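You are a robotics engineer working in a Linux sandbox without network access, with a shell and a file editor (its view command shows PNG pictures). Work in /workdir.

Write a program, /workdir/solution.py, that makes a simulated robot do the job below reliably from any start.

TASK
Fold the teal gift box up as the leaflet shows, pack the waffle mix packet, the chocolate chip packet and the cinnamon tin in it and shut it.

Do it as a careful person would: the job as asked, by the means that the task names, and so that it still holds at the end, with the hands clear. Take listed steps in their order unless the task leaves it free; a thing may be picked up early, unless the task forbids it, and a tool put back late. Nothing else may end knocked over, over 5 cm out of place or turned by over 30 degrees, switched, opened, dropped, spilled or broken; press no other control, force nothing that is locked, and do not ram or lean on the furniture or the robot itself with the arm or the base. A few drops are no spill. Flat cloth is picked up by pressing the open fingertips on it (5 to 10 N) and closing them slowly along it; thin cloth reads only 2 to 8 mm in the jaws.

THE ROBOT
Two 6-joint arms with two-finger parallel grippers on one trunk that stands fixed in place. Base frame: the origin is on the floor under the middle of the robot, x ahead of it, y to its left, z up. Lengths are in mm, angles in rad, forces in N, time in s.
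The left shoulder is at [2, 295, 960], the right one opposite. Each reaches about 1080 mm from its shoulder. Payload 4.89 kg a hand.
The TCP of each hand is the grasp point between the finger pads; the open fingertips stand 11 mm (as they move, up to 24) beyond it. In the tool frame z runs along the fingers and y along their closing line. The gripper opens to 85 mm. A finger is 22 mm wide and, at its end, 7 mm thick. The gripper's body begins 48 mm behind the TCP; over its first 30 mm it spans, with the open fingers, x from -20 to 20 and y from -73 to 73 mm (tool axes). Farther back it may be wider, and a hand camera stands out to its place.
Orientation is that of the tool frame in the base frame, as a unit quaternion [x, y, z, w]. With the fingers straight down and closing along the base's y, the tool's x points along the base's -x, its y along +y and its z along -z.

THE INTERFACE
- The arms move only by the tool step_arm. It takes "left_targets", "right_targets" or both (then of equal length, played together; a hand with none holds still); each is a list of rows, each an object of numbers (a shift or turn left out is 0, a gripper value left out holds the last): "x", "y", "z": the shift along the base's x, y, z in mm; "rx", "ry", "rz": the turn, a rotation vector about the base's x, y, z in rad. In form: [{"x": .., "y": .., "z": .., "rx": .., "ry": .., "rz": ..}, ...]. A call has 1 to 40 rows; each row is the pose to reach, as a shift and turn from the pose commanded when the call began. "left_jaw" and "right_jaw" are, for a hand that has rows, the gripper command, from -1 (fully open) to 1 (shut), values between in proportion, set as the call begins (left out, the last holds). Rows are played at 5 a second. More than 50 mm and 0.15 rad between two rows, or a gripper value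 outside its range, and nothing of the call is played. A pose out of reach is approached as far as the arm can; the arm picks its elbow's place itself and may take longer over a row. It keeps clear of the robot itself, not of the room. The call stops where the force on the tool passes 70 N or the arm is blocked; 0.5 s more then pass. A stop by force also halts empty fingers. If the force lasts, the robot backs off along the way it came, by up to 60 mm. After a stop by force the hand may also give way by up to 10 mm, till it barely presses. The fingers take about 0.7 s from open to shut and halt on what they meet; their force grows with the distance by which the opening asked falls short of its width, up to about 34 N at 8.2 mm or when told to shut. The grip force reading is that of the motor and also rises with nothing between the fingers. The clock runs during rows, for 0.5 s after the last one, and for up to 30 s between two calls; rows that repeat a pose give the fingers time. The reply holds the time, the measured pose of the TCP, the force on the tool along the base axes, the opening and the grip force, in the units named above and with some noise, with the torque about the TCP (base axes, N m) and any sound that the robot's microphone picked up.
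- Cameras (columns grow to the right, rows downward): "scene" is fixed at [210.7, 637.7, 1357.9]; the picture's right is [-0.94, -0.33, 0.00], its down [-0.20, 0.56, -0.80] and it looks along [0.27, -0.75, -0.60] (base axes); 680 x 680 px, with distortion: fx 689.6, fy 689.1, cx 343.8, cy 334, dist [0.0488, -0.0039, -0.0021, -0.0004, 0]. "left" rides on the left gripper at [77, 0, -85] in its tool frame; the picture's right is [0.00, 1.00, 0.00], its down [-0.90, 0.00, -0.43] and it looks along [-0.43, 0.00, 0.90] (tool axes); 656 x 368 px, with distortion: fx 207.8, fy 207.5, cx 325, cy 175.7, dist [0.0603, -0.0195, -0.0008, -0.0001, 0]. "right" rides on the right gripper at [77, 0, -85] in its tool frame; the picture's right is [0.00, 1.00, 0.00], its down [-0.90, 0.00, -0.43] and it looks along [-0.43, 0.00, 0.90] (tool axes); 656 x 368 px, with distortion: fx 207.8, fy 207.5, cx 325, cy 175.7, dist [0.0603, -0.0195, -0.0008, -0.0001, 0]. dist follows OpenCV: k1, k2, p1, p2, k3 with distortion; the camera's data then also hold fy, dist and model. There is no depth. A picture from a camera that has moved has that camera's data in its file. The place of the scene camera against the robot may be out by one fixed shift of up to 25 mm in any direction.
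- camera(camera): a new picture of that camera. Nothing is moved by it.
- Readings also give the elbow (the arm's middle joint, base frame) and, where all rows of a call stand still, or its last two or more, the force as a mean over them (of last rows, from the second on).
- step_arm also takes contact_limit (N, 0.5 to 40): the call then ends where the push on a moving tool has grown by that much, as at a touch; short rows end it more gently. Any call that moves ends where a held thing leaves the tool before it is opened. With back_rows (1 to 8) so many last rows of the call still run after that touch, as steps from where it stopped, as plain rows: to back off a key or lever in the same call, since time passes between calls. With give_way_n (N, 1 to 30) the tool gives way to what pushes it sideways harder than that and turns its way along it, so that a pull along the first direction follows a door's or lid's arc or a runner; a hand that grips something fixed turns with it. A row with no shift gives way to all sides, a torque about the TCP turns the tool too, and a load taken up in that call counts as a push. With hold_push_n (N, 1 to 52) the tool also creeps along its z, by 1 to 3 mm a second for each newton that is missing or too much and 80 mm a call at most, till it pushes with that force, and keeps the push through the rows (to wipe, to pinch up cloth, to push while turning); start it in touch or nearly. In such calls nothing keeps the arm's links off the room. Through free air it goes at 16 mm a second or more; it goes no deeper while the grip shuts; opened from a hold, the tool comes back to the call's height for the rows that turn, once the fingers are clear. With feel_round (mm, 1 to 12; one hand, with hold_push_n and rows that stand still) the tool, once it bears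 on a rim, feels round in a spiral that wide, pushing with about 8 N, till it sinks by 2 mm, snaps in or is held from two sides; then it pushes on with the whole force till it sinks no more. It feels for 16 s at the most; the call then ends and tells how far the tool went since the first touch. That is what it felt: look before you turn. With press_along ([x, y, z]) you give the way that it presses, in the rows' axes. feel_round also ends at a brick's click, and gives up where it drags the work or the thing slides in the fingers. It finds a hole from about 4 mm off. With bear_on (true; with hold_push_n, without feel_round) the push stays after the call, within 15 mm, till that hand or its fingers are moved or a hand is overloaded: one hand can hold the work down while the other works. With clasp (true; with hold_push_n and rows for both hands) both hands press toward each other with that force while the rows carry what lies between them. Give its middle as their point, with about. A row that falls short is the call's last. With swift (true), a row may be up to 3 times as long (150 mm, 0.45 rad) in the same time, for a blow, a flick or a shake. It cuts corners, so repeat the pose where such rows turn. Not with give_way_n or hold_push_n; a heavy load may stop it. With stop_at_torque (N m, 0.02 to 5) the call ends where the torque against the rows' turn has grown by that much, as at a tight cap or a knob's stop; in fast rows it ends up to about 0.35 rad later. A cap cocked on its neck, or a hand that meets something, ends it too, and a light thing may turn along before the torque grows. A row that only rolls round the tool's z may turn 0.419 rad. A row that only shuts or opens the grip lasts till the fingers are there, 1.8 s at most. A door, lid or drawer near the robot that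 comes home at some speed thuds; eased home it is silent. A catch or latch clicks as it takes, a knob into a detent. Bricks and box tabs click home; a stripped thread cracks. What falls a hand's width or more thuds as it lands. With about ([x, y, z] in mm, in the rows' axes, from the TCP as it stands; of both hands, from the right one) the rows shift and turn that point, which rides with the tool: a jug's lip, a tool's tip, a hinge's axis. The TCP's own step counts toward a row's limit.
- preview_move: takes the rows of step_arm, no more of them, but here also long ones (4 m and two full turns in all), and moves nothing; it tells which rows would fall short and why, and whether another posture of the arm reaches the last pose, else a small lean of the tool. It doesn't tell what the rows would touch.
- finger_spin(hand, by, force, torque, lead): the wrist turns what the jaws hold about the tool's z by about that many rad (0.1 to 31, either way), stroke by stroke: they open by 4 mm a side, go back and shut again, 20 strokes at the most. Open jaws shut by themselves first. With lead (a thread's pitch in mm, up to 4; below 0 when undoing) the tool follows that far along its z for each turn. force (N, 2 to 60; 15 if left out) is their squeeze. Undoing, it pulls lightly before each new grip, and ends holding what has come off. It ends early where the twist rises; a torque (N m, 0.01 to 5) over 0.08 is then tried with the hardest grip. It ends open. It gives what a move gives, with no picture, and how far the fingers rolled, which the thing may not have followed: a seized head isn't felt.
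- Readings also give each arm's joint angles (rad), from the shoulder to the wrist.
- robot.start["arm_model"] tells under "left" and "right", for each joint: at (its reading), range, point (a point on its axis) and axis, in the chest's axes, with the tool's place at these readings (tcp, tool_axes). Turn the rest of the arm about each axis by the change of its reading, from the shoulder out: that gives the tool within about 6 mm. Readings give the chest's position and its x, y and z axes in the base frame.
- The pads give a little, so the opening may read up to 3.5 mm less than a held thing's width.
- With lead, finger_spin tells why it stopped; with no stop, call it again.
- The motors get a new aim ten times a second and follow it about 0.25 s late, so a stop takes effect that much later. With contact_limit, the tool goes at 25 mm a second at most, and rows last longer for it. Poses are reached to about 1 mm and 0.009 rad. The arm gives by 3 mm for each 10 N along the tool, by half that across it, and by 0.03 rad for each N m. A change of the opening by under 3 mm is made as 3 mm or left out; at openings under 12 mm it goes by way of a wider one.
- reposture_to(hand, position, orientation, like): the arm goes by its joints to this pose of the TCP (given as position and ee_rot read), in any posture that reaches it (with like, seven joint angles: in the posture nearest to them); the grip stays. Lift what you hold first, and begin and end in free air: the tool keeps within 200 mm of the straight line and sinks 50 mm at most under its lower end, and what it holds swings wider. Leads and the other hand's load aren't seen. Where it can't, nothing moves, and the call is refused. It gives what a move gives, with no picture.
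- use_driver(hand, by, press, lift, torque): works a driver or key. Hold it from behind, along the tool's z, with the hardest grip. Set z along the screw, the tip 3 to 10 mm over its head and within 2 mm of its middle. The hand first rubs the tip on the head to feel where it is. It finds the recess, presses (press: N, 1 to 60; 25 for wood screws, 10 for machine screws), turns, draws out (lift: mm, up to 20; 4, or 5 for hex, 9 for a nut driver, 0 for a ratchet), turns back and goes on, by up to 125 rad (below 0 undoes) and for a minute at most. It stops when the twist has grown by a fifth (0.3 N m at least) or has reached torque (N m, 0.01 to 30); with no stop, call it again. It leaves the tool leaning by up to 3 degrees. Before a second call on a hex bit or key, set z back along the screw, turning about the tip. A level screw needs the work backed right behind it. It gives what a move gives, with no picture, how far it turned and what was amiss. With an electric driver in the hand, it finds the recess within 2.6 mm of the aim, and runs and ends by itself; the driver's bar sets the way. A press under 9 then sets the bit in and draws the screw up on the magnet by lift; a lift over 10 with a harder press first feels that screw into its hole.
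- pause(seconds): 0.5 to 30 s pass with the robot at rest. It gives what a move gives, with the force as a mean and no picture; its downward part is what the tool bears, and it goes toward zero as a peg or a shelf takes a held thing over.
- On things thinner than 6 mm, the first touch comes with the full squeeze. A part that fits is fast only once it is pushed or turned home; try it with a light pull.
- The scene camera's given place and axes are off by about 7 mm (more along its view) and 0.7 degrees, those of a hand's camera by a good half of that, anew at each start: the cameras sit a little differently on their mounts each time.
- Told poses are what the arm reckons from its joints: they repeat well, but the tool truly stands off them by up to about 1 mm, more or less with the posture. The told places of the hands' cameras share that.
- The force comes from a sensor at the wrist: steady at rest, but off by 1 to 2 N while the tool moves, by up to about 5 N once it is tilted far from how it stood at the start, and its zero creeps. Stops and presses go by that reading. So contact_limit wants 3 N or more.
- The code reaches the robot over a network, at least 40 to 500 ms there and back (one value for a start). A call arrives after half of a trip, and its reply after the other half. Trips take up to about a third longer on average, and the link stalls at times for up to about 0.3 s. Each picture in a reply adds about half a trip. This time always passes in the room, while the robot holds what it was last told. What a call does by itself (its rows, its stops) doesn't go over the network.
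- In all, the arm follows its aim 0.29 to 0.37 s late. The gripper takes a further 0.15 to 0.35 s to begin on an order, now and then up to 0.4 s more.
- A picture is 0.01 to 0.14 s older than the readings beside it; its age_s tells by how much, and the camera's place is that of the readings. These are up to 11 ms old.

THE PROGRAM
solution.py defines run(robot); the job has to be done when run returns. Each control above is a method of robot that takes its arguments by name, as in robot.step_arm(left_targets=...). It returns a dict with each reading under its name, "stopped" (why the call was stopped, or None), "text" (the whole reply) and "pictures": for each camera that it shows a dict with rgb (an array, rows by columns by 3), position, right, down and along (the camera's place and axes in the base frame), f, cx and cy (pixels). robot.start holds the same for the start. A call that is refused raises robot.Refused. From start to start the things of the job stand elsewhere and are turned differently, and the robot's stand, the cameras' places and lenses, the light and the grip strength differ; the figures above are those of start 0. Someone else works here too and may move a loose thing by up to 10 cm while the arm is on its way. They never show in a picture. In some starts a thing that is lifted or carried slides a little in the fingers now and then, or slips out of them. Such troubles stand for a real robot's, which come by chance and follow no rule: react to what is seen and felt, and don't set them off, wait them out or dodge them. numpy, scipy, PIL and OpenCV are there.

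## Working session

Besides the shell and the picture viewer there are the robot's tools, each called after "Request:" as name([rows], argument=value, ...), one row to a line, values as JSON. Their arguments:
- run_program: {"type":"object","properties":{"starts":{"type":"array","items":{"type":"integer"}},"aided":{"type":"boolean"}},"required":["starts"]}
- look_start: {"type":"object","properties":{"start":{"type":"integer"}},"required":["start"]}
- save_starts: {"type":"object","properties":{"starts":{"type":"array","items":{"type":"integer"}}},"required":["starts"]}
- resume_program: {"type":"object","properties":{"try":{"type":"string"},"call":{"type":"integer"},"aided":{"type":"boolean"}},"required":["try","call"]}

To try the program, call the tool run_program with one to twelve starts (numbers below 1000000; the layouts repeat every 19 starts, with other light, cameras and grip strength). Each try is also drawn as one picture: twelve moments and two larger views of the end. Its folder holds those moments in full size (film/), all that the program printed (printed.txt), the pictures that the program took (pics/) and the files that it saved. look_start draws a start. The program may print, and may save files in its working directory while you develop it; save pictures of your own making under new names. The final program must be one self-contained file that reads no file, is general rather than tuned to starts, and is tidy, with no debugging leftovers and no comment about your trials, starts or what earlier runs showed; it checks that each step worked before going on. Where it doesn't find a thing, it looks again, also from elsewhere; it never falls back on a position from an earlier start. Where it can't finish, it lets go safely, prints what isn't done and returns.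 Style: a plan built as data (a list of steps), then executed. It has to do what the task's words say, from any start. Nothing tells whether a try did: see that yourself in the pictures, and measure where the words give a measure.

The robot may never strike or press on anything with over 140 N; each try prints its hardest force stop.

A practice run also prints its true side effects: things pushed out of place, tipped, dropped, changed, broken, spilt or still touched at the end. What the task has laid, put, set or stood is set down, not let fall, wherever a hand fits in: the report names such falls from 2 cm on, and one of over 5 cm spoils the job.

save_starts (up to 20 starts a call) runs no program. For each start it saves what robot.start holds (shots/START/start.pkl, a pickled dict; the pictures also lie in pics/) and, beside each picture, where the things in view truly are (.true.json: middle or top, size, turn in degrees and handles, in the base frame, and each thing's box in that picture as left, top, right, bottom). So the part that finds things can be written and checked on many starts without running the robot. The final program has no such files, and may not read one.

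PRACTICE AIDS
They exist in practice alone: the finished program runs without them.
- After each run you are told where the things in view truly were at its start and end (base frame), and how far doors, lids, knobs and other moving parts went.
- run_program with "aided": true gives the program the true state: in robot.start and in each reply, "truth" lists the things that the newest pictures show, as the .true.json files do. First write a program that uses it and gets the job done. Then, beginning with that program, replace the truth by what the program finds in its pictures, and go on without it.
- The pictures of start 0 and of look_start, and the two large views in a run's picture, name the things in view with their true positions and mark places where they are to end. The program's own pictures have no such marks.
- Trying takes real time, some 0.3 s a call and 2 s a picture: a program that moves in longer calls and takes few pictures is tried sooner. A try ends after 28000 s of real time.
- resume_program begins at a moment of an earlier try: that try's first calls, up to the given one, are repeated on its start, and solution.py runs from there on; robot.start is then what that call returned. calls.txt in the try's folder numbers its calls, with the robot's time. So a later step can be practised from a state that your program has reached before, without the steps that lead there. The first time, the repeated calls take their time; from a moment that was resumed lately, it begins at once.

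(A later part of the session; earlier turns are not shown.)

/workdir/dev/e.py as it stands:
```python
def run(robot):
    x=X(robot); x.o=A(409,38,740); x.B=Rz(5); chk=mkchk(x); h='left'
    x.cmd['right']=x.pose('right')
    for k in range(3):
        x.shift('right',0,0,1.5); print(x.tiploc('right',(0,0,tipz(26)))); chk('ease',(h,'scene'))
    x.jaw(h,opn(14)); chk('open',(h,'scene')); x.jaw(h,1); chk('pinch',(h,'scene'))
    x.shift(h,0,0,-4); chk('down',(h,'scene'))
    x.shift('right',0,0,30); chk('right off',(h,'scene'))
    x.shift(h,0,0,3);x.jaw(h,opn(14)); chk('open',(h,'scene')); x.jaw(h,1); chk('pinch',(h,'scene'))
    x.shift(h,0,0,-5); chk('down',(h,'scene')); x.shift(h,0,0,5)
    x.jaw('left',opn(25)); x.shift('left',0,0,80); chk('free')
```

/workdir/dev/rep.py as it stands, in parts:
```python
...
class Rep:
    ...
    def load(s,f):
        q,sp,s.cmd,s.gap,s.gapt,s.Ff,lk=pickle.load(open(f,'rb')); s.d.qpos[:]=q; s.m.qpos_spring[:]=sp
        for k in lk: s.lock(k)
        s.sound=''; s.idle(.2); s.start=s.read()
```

```bash
cd /workdir; ls dev runs; cat mk.sh
```

```text
dev:
e.py
e1.py
e2.py
r.py
rep.py
st.py
viz.py
xlib.py

runs:
002_start2
003_start2
004_start2
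005_start2
006_start2
007_start2
008_start7
009_start7
010_start7
011_start7
012_start7
013_start7
014_start7
015_start7
016_start7
017_start26
018_start26
018_start5
018_start8
019_start8
020_start8
021_start8
022_start8
023_start8
024_start8
025_start8
026_start8
027_start8
028_start8
029_start8
cat dev/xlib.py dev/st.py dev/e.py > solution.py; python3 -m py_compile solution.py
```

```bash
cd /workdir; cat dev/xlib.py; echo ------; cat dev/st.py; echo ------; cat dev/e.py
```

```text
import numpy as np, cv2, pickle, time
from scipy.spatial.transform import Rotation as Rot
np.set_printoptions(precision=1,suppress=True,linewidth=200)
def A(*a): return np.array(a,float)
def Rz(a): return Rot.from_euler('z',a,degrees=True).as_matrix()
def Ry(a): return Rot.from_euler('y',a,degrees=True).as_matrix()
def Rx(a): return Rot.from_euler('x',a,degrees=True).as_matrix()
DOWN=np.diag([-1.,1,-1])
class X:
    def __init__(s,robot):
        s.r=robot; s.last=robot.start; s.cmd={}; s.th={}
        for h in('left','right'): s.sync(h)
        s.take(robot.start); s.n=0; s.m=0
    def take(s,o):
        if 'left_position' in o: s.last=o
        t=o.get('truth')
        if t:
            if isinstance(t,dict): t=t.get('things',t)
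            s.fresh={x['name'].replace('teal gift box ',''):x for x in t}
            s.th.update(s.fresh)
    def pose(s,h): return np.array(s.last[h+'_position'],float),Rot.from_quat(s.last[h+'_ee_rot']).as_matrix()
    def F(s,h): return np.array(s.last[h+'_ft_force'],float)
    def sync(s,h):
        p,R=s.pose(h); f=R.T@s.F(h); s.cmd[h]=(p-R@(f*A(.15,.15,.3))*(np.linalg.norm(f)>4)*(not s.last.get('stopped')),R)
    def rows(s,paths,**kw):
        n=max(len(v) for v in paths.values())
        for i0 in range(0,n,40):
            a={}
            for h,P in paths.items():
                p0,R0=s.cmd[h]; P=list(P)+[P[-1]]*(n-len(P)); rr=[]
                for p,R in P[i0:i0+40]:
                    d=p-p0; w=Rot.from_matrix(R@R0.T).as_rotvec()
                    rr.append(dict(x=float(d[0]),y=float(d[1]),z=float(d[2]),rx=float(w[0]),ry=float(w[1]),rz=float(w[2])))
                a[h+'_targets']=rr; s.cmd[h]=P[i0:i0+40][-1]
            o=s.r.step_arm(**a,**kw); s.take(o); s.n+=1
            extra=[l for l in o['text'].split('\n') if not l.startswith(('clock','left_','right_','chest','left joints','right joints','stops so far'))]
            extra=[('touch' if 'changed by as much' in l else l) for l in extra]
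            if extra and extra!=['touch']: print('  #',s.ncall(),' | '.join(extra)[:220])
            if o['stopped'] or 'hold_push_n' in kw or 'give_way_n' in kw:
                for h in paths: s.sync(h)
            else:
                for h in paths:
                    e=s.pose(h)[0]-s.cmd[h][0]
                    if np.linalg.norm(s.F(h))<3 and np.linalg.norm(e)>1.6: print('  resync',h,s.ncall(),e); s.sync(h)
            if o['stopped']: return o
        return o
    def line(s,a,b,step=40,rot=.13):
        w=Rot.from_matrix(b[1]@a[1].T).as_rotvec()
        n=int(max(1,np.ceil(np.linalg.norm(b[0]-a[0])/step),np.ceil(np.linalg.norm(w)/rot)))
        return [(a[0]+(b[0]-a[0])*k/n,Rot.from_rotvec(w*k/n).as_matrix()@a[1]) for k in range(1,n+1)]
    def via(s,h,*pts,step=40):
        c=s.cmd[h]; P=[]
        for q in pts:
            if not isinstance(q,tuple): q=(q,c[1])
            P+=s.line(c,q,step); c=q
        return P
    def go(s,h,*pts,step=40,jaw=None,**kw):
        if jaw is not None: kw[h+'_jaw']=jaw
        P=s.via(h,*pts,step=step); o=s.rows({h:P},**kw)
        if o['stopped'] and 'left the tool' in o['text']: o=s.rows({h:s.via(h,P[-1],step=step)},**kw)
        return o
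    def jaw(s,h,j,n=1): return s.rows({h:[s.cmd[h]]*n},**{h+'_jaw':j})
    def cam(s,c,name=None):
        o=s.r.camera(camera=c); s.m+=1; s.take(o); p=o['pictures'][c]
        if name: pickle.dump(dict(p,truth=o.get('truth'),readings={k:v for k,v in s.last.items() if k not in('pictures',)}),open(name+'.pkl','wb'))
        return p
    def angles(s): return ' '.join(f"{''.join(w[0] for w in n.split())}={t['now']:.0f}" for n,t in sorted(s.fresh.items()) if 'now' in t)
    def frame(s):
        b=s.th['teal gift box']; s.o=A(b['centre'][0],b['centre'][1],740); s.B=Rz(b['yaw']+90)
    def W(s,u,v,z): return s.o+s.B@A(u,v,z)
    def loc(s,h): return s.B.T@(s.pose(h)[0]-s.o)
    def Fl(s,h): return s.B.T@s.F(h)
    def say(s,t,h=None):
        print(f"[{s.n}] t={s.last['clock']:.1f} {t}",*( [h,s.loc(h),'F',s.Fl(h),'gap',s.last[h+'_finger_gap']] if h else []))
    def tip(s,u,v,z,R,off=(0,0,24)):
        R=s.B@R; return (s.W(u,v,z)-R@A(*off),R)
    def tiploc(s,h,off=(0,0,24)):
        p,R=s.pose(h); return s.B.T@(p+R@A(*off)-s.o)
    def rest(s,t=0.5): s.m+=1; s.take(s.r.pause(seconds=t))
    def ncall(s): return s.n+s.m
    def mF(s,h): return s.B.T@np.array(s.last.get(h+'_mean force',s.last[h+'_ft_force']))
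    def shift(s,h,*d,**kw): return s.go(h,s.cmd[h][0]+s.B@A(*d),**kw)
    def box(s):
        b=s.th['teal gift box']; return s.B.T@(A(*b['centre'])-s.o),b['yaw'],b.get('tilt')
    def touch(s,h,u,v,R,off=(0,0,24),z=6,jaw=None,high=80):
        s.go(h,s.tip(u,v,high,R,off),s.tip(u,v,z+20,R,off),s.tip(u,v,z+6,R,off),s.tip(u,v,z,R,off),jaw=jaw)
        s.go(h,s.tip(u,v,-6,R,off),contact_limit=3,step=1.5)
        return s.tiploc(h,off)[2]
    def bear(s,h,n=25,rows=4):
        return s.rows({h:[s.cmd[h]]*rows},hold_push_n=n,bear_on=True)
    def ang(s,*names,cams=('scene','right','left')):
        got={}
        for c in cams:
            s.cam(c); got.update({n:s.fresh[n]['now'] for n in names if n in s.fresh})
            if len(got)==len(names): break
        return [got.get(n) for n in names]
    def edge_lift(s,h,B,hinge,L,V,amax=40,N=8,high=200,RR=None,half=7,log=None):
        """B: rotation about z; flap lies toward -x of B, hinge at x=-hinge"""
        if RR is None: RR=B@Rz(90)@DOWN
        def T(u,z): p=B@A(u,V,z); return s.tip(*p,RR)
        u=-hinge-L-half
        p=B@A(u-6,V,0)
        z0=s.touch(h,p[0],p[1],RR,jaw=1,high=high)
        s.go(h,T(u-6,z0),T(u-3,z0),step=2); s.rest(); f0=(B.T@s.mF(h))[0]
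        s.go(h,T(u+8,z0),contact_limit=4,step=1)
        u0=(B.T@s.tiploc(h))[0]+1.5
        for k in range(6):
            s.rows({h:[T(u0,z0)]*3}); f=f0-(B.T@s.mF(h))[0]
            if f>N-1: break
            u0+=min(2,(N-f)/3+.3)
        s.say(f'edge {u0-u:.1f} z0 {z0:.1f} f {f:.1f} k {k}',h)
        P=[T(u0+L*(1-np.cos(t)),z0+L*np.sin(t)) for t in np.radians(np.linspace(0,amax,int(amax/3)+1))]
        if log:
            for i in range(0,len(P),3): s.rows({h:P[i:i+3]}); print(s.ang(*log,cams=(h,'scene')),s.tiploc(h),s.Fl(h))
        else: s.rows({h:P})
------
OPEN=(0,0,11)
def opn(gap): return 1-gap/42.5
def tipz(gap): return 11+np.sqrt(57.5**2-(37-(85-gap)/2)**2)-44
def mirR(R,s): M=np.diag([1.,s,1]); return M@R@M
def hand(s): return 'left' if s>0 else 'right'
def hold(x,h,u,v,R,gap=85,n=35,high=120,z=6):
    off=(0,0,tipz(gap))
    x.touch(h,u,v,R,off,z=z,jaw=opn(gap),high=high)
    x.rows({h:[x.cmd[h]]*4},hold_push_n=n,bear_on=True,press_along=[0,0,-1])
def unhold(x,h,up=110):
    x.sync(h); x.shift(h,0,0,up,jaw=-1)
def lift(x,h,B,hinge,L,V,RR,amax=48,N=6,high=130,keep=True):
    """edge lies toward -x of B; closed finger's outer face"""
    E=np.append(RR.T[:2,0]*7,24); T=lambda u,z:x.tip(*(B@A(u,V,z)),B@Ry(1)@RR,E); at=lambda:B.T@x.tiploc(h,E)
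    u=-hinge-L
    x.go(h,T(u-6,high),T(u-6,26),T(u-6,11),T(u-6,5),jaw=1)
    x.go(h,T(u-6,-5),contact_limit=3,step=1.5); z0=at()[2]; f0=B.T@x.Fl(h)
    x.go(h,T(u+7,z0),contact_limit=4,step=1.2); e=at()[0]; u0=e+1.5
    for k in range(8):
        x.rows({h:[T(u0,z0)]*3}); f=f0-B.T@x.mF(h)
        if f[0]>N-1: break
        u0+=min(1.7,(N-f[0])/3+.3)
    q=at()
    x.rows({h:[T(u0+L*(1-np.cos(t)),z0+L*np.sin(t)) for t in np.radians(np.linspace(0,amax,int(amax/3)+1))[1:]]},**(dict(hold_push_n=N,press_along=list(x.B@B[:,0])) if keep else {}))
    print(f'  edge {e-u:.1f} cmd {u0-u:.1f} meas {q[0]-u:.1f} z0 {z0:.1f} {q[2]:.1f} k {k}',f,'end',f0-B.T@x.Fl(h),at()-A(q[0]+L*(1-np.cos(np.radians(amax))),V,z0+L*np.sin(np.radians(amax))))
    return q[0]-u
class Paddle:
    """inner face of an open finger, pushing toward +x of B"""
    def __init__(s,x,h,B,RR,gap=85):
        s.x,s.h,s.B,s.RR=x,h,B,RR; s.E=np.append(RR.T[:2,0]*-gap/2,tipz(gap))
    def T(s,u,v,z,lean=0,side=0): return s.x.tip(*(s.B@A(u,v,z)),s.B@Rx(side)@Ry(-lean)@s.RR,s.E)
    def arc(s,hinge,V,a,r,lean,side=0):
        t=np.radians(a); return s.T(-hinge-r*np.cos(t)-np.sin(t),V,1+r*np.sin(t)-np.cos(t),lean,side)
def front(x,over=146,chk=lambda *t:0):
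    hold(x,'left',22,35,DOWN,gap=85,n=40,high=150)
    V=-50; R=Rz(90)@DOWN; h='right'
    lift(x,h,np.eye(3),55.7,58.3,V,R,high=150); chk('lift',('right',))
    k=Paddle(x,h,np.eye(3),R)
    x.shift(h,-20,0,25); x.go(h,k.T(-135,V,45,25),k.T(-125,V,8,25),jaw=-1); chk('free',('right',))
    def P(a): return k.arc(55.7,V,a,np.interp(a,[10,40],[50,45]),np.interp(a,[60,130],[25,5]),np.interp(a,[30,90],[0,25]))
    x.rows({h:[P(a) for a in np.linspace(8,90,14)]}); chk('90',('right',))
    x.rows({h:[P(a) for a in np.linspace(90,25,8)]}); chk('free',('right',))
    x.rows({h:[P(a) for a in np.linspace(25,over,20)]}); chk('over')
    x.rows({h:[P(a) for a in np.linspace(over,60,10)]}); chk('free',('right',))
def mkchk(x,cams=('scene','right','left')):
    def chk(t,cams=cams):
        got={}; F=[x.Fl(h) for h in('left','right')]
        for c in cams: x.cam(c); got.update(x.fresh)
        b=x.box()
        print(f'[{x.ncall()}] {t}:',b[0],b[1]+90,b[2],' '.join(f"{''.join(w[0] for w in n.split())}={q['now']:.0f}" for n,q in sorted(got.items()) if abs(q.get('now',0))>.6),'| F',*F)
    return chk
def ori(a=0,c=0,roll=0): return Rx(-c)@Ry(a)@Rz(roll)@DOWN
def about(x,pose,pt,Rl):
    Rw=x.B@Rl@x.B.T; c=x.W(*pt); return (c+Rw@(pose[0]-c),Rw@pose[1])
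def face(R,d,gap):
    """tool offset of the inner-face tip of the finger that lies toward d"""
    return A(0,np.sign(R[:,1]@A(*d))*gap/2,tipz(gap))
def grip_front(x,s,V=40):
    h=hand(s); R=ori(0,0,-90*s)
    x.go(h,x.tip(-60,s*V,130,R),x.tip(-60,s*V,70,R),jaw=opn(50))
    x.go(h,x.tip(-58,s*V,35,R),x.tip(-55.7,s*V,24,R),step=20)
    x.jaw(h,1)
def lidpt(b,l,d,n=0):
    b,a=np.radians(b),np.radians(b+l)
    return A(55.7+58.2*np.cos(b)+d*np.cos(a)+n*np.sin(a),.9+58.2*np.sin(b)+d*np.sin(a)-n*np.cos(a))
def lidpose(x,b,l,V,roll,d=97):
    u,z=lidpt(b,l,d); return x.tip(u,V,z,ori(90-b-l,0,roll))
def back(x,chk,V=-50):
    h='right'
    x.go(h,x.tip(0,-200,200,ori(0,0,90)),x.tip(270,-120,130,ori(30,0,90)))
    unhold(x,'left',110)
    grip_front(x,1)
    p0=x.cmd['left']; T=lambda t:about(x,p0,(0,137.5,3.3),Rx(-t))
    x.rows({'left':[T(t) for t in(3,6,9,12,14)]})
    R=ori(30,0,90); ax=A(.5,.866)
    def P(u,z,gap=85): return x.tip(u,V,z,R,face(R,(1,0,0),gap))
    x.go(h,P(292,50),P(284,8),step=20,jaw=-1); x.go(h,P(257,8),step=10); chk('under',(h,'scene'))
    x.rows({'left':[T(t) for t in(10,6,3,0)]})
    E=lambda a,w:P(*(lidpt(.3*a,.7*a,162,1)-w*ax))
    x.rows({h:[E(a,np.interp(a,[15,60],[38,48])) for a in np.linspace(15,57,12)]}); chk('up',(h,'scene'))
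    p,R=lidpose(x,16,44,V,90,d=92); n=x.B@A(.866,0,-.5)
    for g,back in((50,8),(20,4),(8,0)):
        x.rows({h:[(p-n*g/2-R[:,2]*back,R)]*2},right_jaw=opn(g))
    chk('narrow',(h,'scene'))
    x.rows({h:[(p,R)]*4},right_jaw=1); chk('gripped',(h,'scene'))
    x.jaw('left',opn(50)); x.shift('left',0,0,90)
    hold(x,'left',0,178,ori(0,10,-90),gap=70,n=30); chk('held')
    x.rows({h:[lidpose(x,b,np.interp(b,[16,50,90],[44,10,0]),V,90,d=91) for b in np.linspace(16,90,14)]}); chk('b 90')
    x.rows({h:[x.cmd[h]]*4},hold_push_n=6); d=x.tiploc(h)[2]-59.1; print('d',d,x.Fl(h))
    L=lambda b:np.interp(b,[90,110,146],[0,-15,-28])
    for b0,b1 in((90,120),(120,146),(146,86)):
        x.rows({h:[lidpose(x,b,L(b),V,90,d=d-1.5) for b in np.linspace(b0,b1,8)]}); chk(f'b {b1}')
    return d
def ear(x,s,e,b,chk,over=165,rho=35):
    """s side (+1 left), e end (-1 front, +1 back), b wall angle"""
    h=hand(s)
    def P(g,back=0,up=0):
        bb=np.radians(b); w=A(e*np.cos(bb),0,np.sin(bb)); n=A(-e*np.sin(bb),0,np.cos(bb)); out=A(0,s,0)
        t=np.radians(g); d=np.cos(t)*out+np.sin(t)*n; o=-np.cos(t)*n+np.sin(t)*out
        R=ori(e*np.interp(g,[0,25,80,130],[16,2,-20,-24] if e>0 else [8,2,-8,-14]),s*np.interp(g,[70,130],[38,15] if e>0 else [18,12]),-90*s)
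        reach=9*abs(o@R[:,0])+8*abs(o@R[:,1]); hz=(11 if e>0 else 16)+10*max(0,np.sin(t))
        p=A(e*55.7,s*88.5,1)+rho*d+(reach+1+back)*o+hz*w; p[2]=hz
        return x.tip(*(p-up*R[:,2]),R)
    x.go(h,P(-10,12,100),P(-10,12),jaw=1)
    o=x.rows({h:[P(g) for g in np.linspace(-10,over,18)]}); chk('ear over',(h,'scene')); assert not o['stopped']
    x.rows({h:[P(g) for g in np.linspace(over,70,9)]+[P(70,4,k) for k in(35,70,110)]}); chk('ear free',(h,'scene'))
def wallpose(x,s,b,V=50,r=24):
    t=np.radians(b); return x.tip(-55.7-r*np.cos(t),s*V,r*np.sin(t),ori(b-90,s*0,-90*s))
def grip_front(x,s,V=50,b=90):
    h=hand(s); p,R=wallpose(x,s,b,V)
    x.go(h,(p+x.B@A(-5,0,110),R),(p+x.B@A(-5,0,45),R),jaw=opn(50))
    x.go(h,(p+x.B@A(-3,0,10),R),(p,R),step=20)
    x.jaw(h,1)
def ungrip(x,h,up=110): x.jaw(h,opn(40)); x.shift(h,0,0,up)
def press_ears(x,s,chk):
    h=hand(s); R=ori(0,0,-90*s); T=lambda z,g:x.tip(0,s*89,z,R,(0,0,tipz(g)))
    x.go(h,x.tip(-25,s*89,110,R),T(70,76),jaw=opn(76))
    x.go(h,T(55,76),contact_limit=3,step=1.5); print('  z',x.tiploc(h,(0,0,tipz(76))))
    for g,z in((62,58),(48,55.5),(36,52.5),(26,50)):
        x.rows({h:[T(z,g)]*3},**{h+'_jaw':opn(g)}); chk(f'ears {g}',(h,'scene'))
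    x.rows({h:[x.cmd[h]]*4},hold_push_n=15,bear_on=True,press_along=[0,0,-1]); print('  z',x.tiploc(h,(0,0,tipz(26)))); chk('pressed')
def side(x,s,chk,tilt=11,first=True):
    """the other hand holds the box; t is measured inward from the side hinge"""
    h,o=hand(s),hand(-s); p0=x.cmd[o]; T=lambda t:about(x,p0,(0,-s*90.8,0),Rx(s*t))
    def P(t,z,c,gap=0,f=0):
        R=ori(0,s*c); return x.tip(0,s*(90.8-t),z,R,face(R,(0,-s*f,0),gap) if f else (0,0,24))
    x.go(h,P(-140,110,45),P(-135,12,45),jaw=1)
    x.rows({o:[T(t) for t in np.linspace(0,tilt,4)]})
    x.go(h,P(-104,9,45),P(-102,24,45),step=12)
    x.rows({o:[T(t) for t in np.linspace(tilt,0,4)]})
    arc=lambda a:P(*np.interp(a,[13,25,45,65,85],[104,98,87,79,77])*A(-np.cos(np.radians(a)),np.sin(np.radians(a))),45)
    x.rows({h:[arc(a) for a in np.linspace(13,83,14)]})
    if first:
        x.rows({h:[arc(a) for a in np.linspace(83,25,7)]+[P(-100,25,45)]}); chk('creased',(h,'scene'))
        ungrip(x,o,70); press_ears(x,-s,chk)
        x.rows({h:[arc(a) for a in np.linspace(20,83,12)]})
    chk('up',(h,'scene'))
    for t,z,c,g in((-5,64,45,22),(-3,48,45,48),(-2,36,32,50),(-2,25,18,42),(-2,17,8,26),(-1.5,15,0,12)):
        q=P(t,z,c,g,-1); x.rows({h:x.line(x.cmd[h],q,step=8)+[q]},**{h+'_jaw':opn(g)}); chk(f'gap {g}',(h,'scene'))
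    x.rows({h:[P(2.4,15,0)]*4},**{h+'_jaw':1}); chk('pinch')
------
def run(robot):
    x=X(robot); x.o=A(409,38,740); x.B=Rz(5); chk=mkchk(x); h='left'
    x.cmd['right']=x.pose('right')
    for k in range(3):
        x.shift('right',0,0,1.5); print(x.tiploc('right',(0,0,tipz(26)))); chk('ease',(h,'scene'))
    x.jaw(h,opn(14)); chk('open',(h,'scene')); x.jaw(h,1); chk('pinch',(h,'scene'))
    x.shift(h,0,0,-4); chk('down',(h,'scene'))
    x.shift('right',0,0,30); chk('right off',(h,'scene'))
    x.shift(h,0,0,3);x.jaw(h,opn(14)); chk('open',(h,'scene')); x.jaw(h,1); chk('pinch',(h,'scene'))
    x.shift(h,0,0,-5); chk('down',(h,'scene')); x.shift(h,0,0,5)
    x.jaw('left',opn(25)); x.shift('left',0,0,80); chk('free')
```

```bash
cd /workdir; ls runs/029_start8 runs/029_start8/pics runs/029_start8/film; cat runs/029_start8/printed.txt; ls start0/pics; cat start0/pics/000_scene.true.json 2>/dev/null | head -5; python3 -c "
import json
t=json.load(open('shots/8/pics/000_scene.true.json'))
for x in (t if isinstance(t,list) else t.get('things',t)): print(x)
"; ls *.png dev/*.png 2>/dev/null
```

```text
runs/029_start8:
calls.txt
film
film.png
pics
printed.txt
solution.py

runs/029_start8/film:
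00_241s.png
01_244s.png
02_245s.png
03_247s.png
04_249s.png
05_251s.png
06_255s.png
07_258s.png
08_261s.png
09_262s.png
10_266s.png
11_267s.png

runs/029_start8/pics:
214_left.json
214_left.png
216_left.json
216_left.png
217_scene.json
217_scene.png
219_left.json
219_left.png
220_scene.json
220_scene.png
222_left.json
222_left.png
223_scene.json
223_scene.png
225_left.json
225_left.png
226_scene.json
226_scene.png
228_left.json
228_left.png
229_scene.json
229_scene.png
231_left.json
231_left.png
232_scene.json
232_scene.png
234_left.json
234_left.png
235_scene.json
235_scene.png
238_left.json
238_left.png
239_scene.json
239_scene.png
241_left.json
241_left.png
242_scene.json
242_scene.png
244_left.json
244_left.png
245_scene.json
245_scene.png
249_scene.json
249_scene.png
250_right.json
250_right.png
251_left.json
251_left.png
[  1.  -87.3  42.4]
[3] ease: [0.1 1.  1. ] 5.0 0 fw=91 lfe=90 liw=110 low=90 lwt=71 rbe=85 rfe=88 row=1 | F [ 0.   0.  -0.2] [-0.4 -0.8 12.8]
[  0.8 -87.6  42.5]
[6] ease: [0.1 1.  1. ] 5.0 0 fw=91 lfe=90 liw=110 low=90 lwt=70 rbe=85 rfe=88 row=1 | F [0.4 0.6 1. ] [ 0.3 -0.3  7.8]
[  0.4 -87.5  42.6]
[9] ease: [0.1 1.  1. ] 5.0 0 fw=91 lfe=90 liw=110 low=90 lwt=70 rbe=85 rfe=88 row=1 | F [ 0.1  0.6 -0.1] [0.  0.4 5.6]
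[12] open: [0.1 1.  1. ] 5.0 0 fw=91 lfe=90 liw=107 low=90 lwt=67 rbe=85 rfe=88 row=1 | F [-0.7 -0.8  0.2] [0.  0.1 5.7]
[15] pinch: [0.1 1.  1. ] 5.0 0 fw=91 lfe=90 liw=112 low=90 lwt=68 rbe=85 rfe=88 row=1 | F [-0.5  0.5 -0.2] [-0.2 -0.3  5.7]
[18] down: [0.1 1.  1. ] 5.0 0 fw=91 lfe=90 liw=112 low=90 lwt=68 rbe=85 rfe=88 row=1 | F [-2.   1.6  8.9] [-0.2  0.1  5.4]
  resync right 19 [-1.1 -0.7 -6.3]
[21] right off: [0.1 1.  1. ] 5.0 0 bw=91 fw=91 lfe=90 liw=112 low=90 lwt=68 rbe=84 rfe=87 row=1 | F [-2.1  2.1  9.8] [ 0.4 -0.1 -0.1]
[25] open: [0.3 3.  1. ] 5.0 0 bw=82 fw=83 lfe=89 liw=109 low=90 lwt=63 rbe=84 rfe=87 row=1 | F [ 0.1 -0.   0.2] [-0.1  0.1  0.1]
[28] pinch: [0. 0. 1.] 5.0 0 bw=83 fw=83 lfe=90 liw=115 low=90 lwt=65 rbe=84 rfe=87 row=1 | F [ 0.2 -0.2  0. ] [-0.  -0.3  0. ]
[31] down: [0. 0. 1.] 5.0 0 bw=83 fw=83 lfe=90 liw=115 low=90 lwt=65 rbe=84 rfe=87 row=1 | F [-2.2  1.4 11.2] [ 0.2 -0.   0.2]
[37] free: [-5.6 -6.5  1. ] 9.0 0 lbe=85 lfe=87 liw=68 low=51 lwt=38 rbe=84 rfe=84 rwt=1 | F [-0.9  0.1 -0.5] [ 0.1 -0.2 -0.1]
000_left.json
000_left.png
000_right.json
000_right.png
000_scene.json
000_scene.png
{'name': 'teal gift box', 'centre': [405.0, 39.0, 741.0], 'size': [181.0, 112.0, 2.0], 'yaw': -86.0, 'tilt': 0, 'foot_top_z': [740.0, 742.0], 'box': [319, 310, 412, 412]}
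{'name': 'waffle mix packet', 'centre': [589.0, 263.0, 749.0], 'size': [80.0, 44.0, 18.0], 'yaw': -18.0, 'tilt': 0, 'foot_top_z': [740.0, 758.0], 'box': [153, 423, 225, 485]}
{'name': 'teal gift box inside', 'top': [409.0, 39.0, 742.0], 'size': [142.0, 86.0], 'yaw': -86.0}
{'name': 'chocolate chip packet', 'centre': [505.0, -200.0, 748.0], 'size': [70.0, 36.0, 17.0], 'yaw': -164.0, 'tilt': 0, 'foot_top_z': [740.0, 757.0], 'box': [323, 236, 364, 256]}
{'name': 'cinnamon tin', 'centre': [644.0, -166.0, 748.0], 'size': [40.0, 40.0, 17.0], 'yaw': -155.0, 'tilt': 0, 'foot_top_z': [740.0, 757.0], 'box': [250, 234, 274, 255]}
{'name': 'teal gift box right inner wall', 'centre': [419.0, -143.0, 741.0], 'handles': [[421.0, -164.0, 741.0]], 'moves': 'turns', 'axis': [-1.0, -0.08, 0.0], 'pivot': [417.0, -114.0, 741.0], 'now': 0.0, 'shut_open': [90.0, 0.0], 'box': [349, 263, 415, 293]}
{'name': 'tomato slice', 'centre': [580.0, 390.0, 752.0], 'size': [48.0, 48.0, 10.0], 'yaw': -87.0, 'tilt': 0, 'foot_top_z': [747.0, 757.0], 'box': [123, 527, 170, 572]}
{'name': 'teal gift box left lid wing', 'centre': [567.0, 156.0, 741.0], 'handles': [[577.0, 177.0, 741.0]], 'moves': 'turns', 'axis': [1.0, 0.08, 0.0], 'pivot': [566.0, 134.0, 741.0], 'now': 0.0, 'shut_open': [90.0, 0.0], 'box': [209, 379, 279, 414]}
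{'name': 'teal gift box right wall top', 'centre': [417.0, -112.0, 741.0], 'moves': 'turns', 'axis': [-1.0, -0.08, 0.0], 'pivot': [417.0, -109.0, 741.0], 'now': 0.0, 'shut_open': [90.0, 0.0], 'box': [349, 285, 414, 294]}
{'name': 'teal gift box right back ear', 'centre': [497.0, -67.0, 741.0], 'handles': [[495.0, -87.0, 741.0]], 'moves': 'turns', 'axis': [-1.0, -0.08, 0.0], 'pivot': [497.0, -43.0, 741.0], 'now': 0.0, 'shut_open': [90.0, 0.0], 'box': [307, 287, 345, 311]}
{'name': 'gift box leaflet', 'centre': [827.0, 50.0, 873.0], 'size': [420.0, 193.0, 265.0], 'yaw': -91.0, 'tilt': 0, 'foot_top_z': [740.0, 1005.0], 'box': [-8, 150, 217, 433]}
{'name': 'teal gift box right outer wall', 'centre': [414.0, -81.0, 741.0], 'moves': 'turns', 'axis': [-1.0, -0.08, 0.0], 'pivot': [412.0, -52.0, 741.0], 'now': -0.0, 'shut_open': [90.0, 0.0], 'box': [341, 286, 415, 319]}
{'name': 'teal gift box right lid wing', 'centre': [583.0, -52.0, 741.0], 'handles': [[596.0, -71.0, 741.0]], 'moves': 'turns', 'axis': [-1.0, -0.08, 0.0], 'pivot': [579.0, -30.0, 741.0], 'now': 0.0, 'shut_open': [90.0, 0.0], 'box': [242, 283, 304, 310]}
{'name': 'sausage patty', 'centre': [498.0, 391.0, 753.0], 'size': [50.0, 50.0, 12.0], 'yaw': -87.0, 'tilt': 0, 'foot_top_z': [747.0, 759.0], 'box': [192, 543, 239, 592]}
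{'name': 'teal gift box tuck flap', 'centre': [654.0, 58.0, 741.0], 'handles': [[672.0, 60.0, 741.0]], 'moves': 'turns', 'axis': [0.08, -1.0, 0.0], 'pivot': [628.0, 56.0, 741.0], 'now': -0.0, 'shut_open': [90.0, 0.0], 'box': [176, 301, 238, 377]}
{'name': 'teal gift box left back ear', 'centre': [479.0, 158.0, 741.0], 'handles': [[474.0, 177.0, 741.0]], 'moves': 'turns', 'axis': [1.0, 0.08, 0.0], 'pivot': [483.0, 134.0, 741.0], 'now': 0.0, 'shut_open': [90.0, 0.0], 'box': [276, 393, 318, 429]}
```

```bash
cd /workdir; python3 -c "
import cv2,numpy as np
ims=[cv2.imread(f'runs/029_start8/pics/{n}.png') for n in ('216_left','234_left','241_left')]
ims=[cv2.resize(i[60:368,130:520],None,fx=1.4,fy=1.4,interpolation=cv2.INTER_CUBIC) for i in ims]
s=[cv2.imread(f'runs/029_start8/pics/{n}.png') for n in ('217_scene','235_scene','249_scene')]
s=[cv2.resize(i[260:440,250:478],(ims[0].shape[1],ims[0].shape[0]),interpolation=cv2.INTER_CUBIC) for i in s]
cv2.imwrite('/tmp/a.png',np.vstack([np.hstack(ims),np.hstack(s)]))
"; python3 -c "
import json
t=json.load(open('/workdir/shots/8/pics/000_scene.true.json'))
for x in (t if isinstance(t,list) else t.get('things',t)):
  if 'gift box ' in x['name'] and 'left' in x['name'] or 'wall' in x['name']: print({k:v for k,v in x.items() if k not in('box','moves','shut_open')})
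"
```

```text
{'name': 'teal gift box right inner wall', 'centre': [419.0, -143.0, 741.0], 'handles': [[421.0, -164.0, 741.0]], 'axis': [-1.0, -0.08, 0.0], 'pivot': [417.0, -114.0, 741.0], 'now': 0.0}
{'name': 'teal gift box left lid wing', 'centre': [567.0, 156.0, 741.0], 'handles': [[577.0, 177.0, 741.0]], 'axis': [1.0, 0.08, 0.0], 'pivot': [566.0, 134.0, 741.0], 'now': 0.0}
{'name': 'teal gift box right wall top', 'centre': [417.0, -112.0, 741.0], 'axis': [-1.0, -0.08, 0.0], 'pivot': [417.0, -109.0, 741.0], 'now': 0.0}
{'name': 'teal gift box right outer wall', 'centre': [414.0, -81.0, 741.0], 'axis': [-1.0, -0.08, 0.0], 'pivot': [412.0, -52.0, 741.0], 'now': -0.0}
{'name': 'teal gift box left back ear', 'centre': [479.0, 158.0, 741.0], 'handles': [[474.0, 177.0, 741.0]], 'axis': [1.0, 0.08, 0.0], 'pivot': [483.0, 134.0, 741.0], 'now': 0.0}
```

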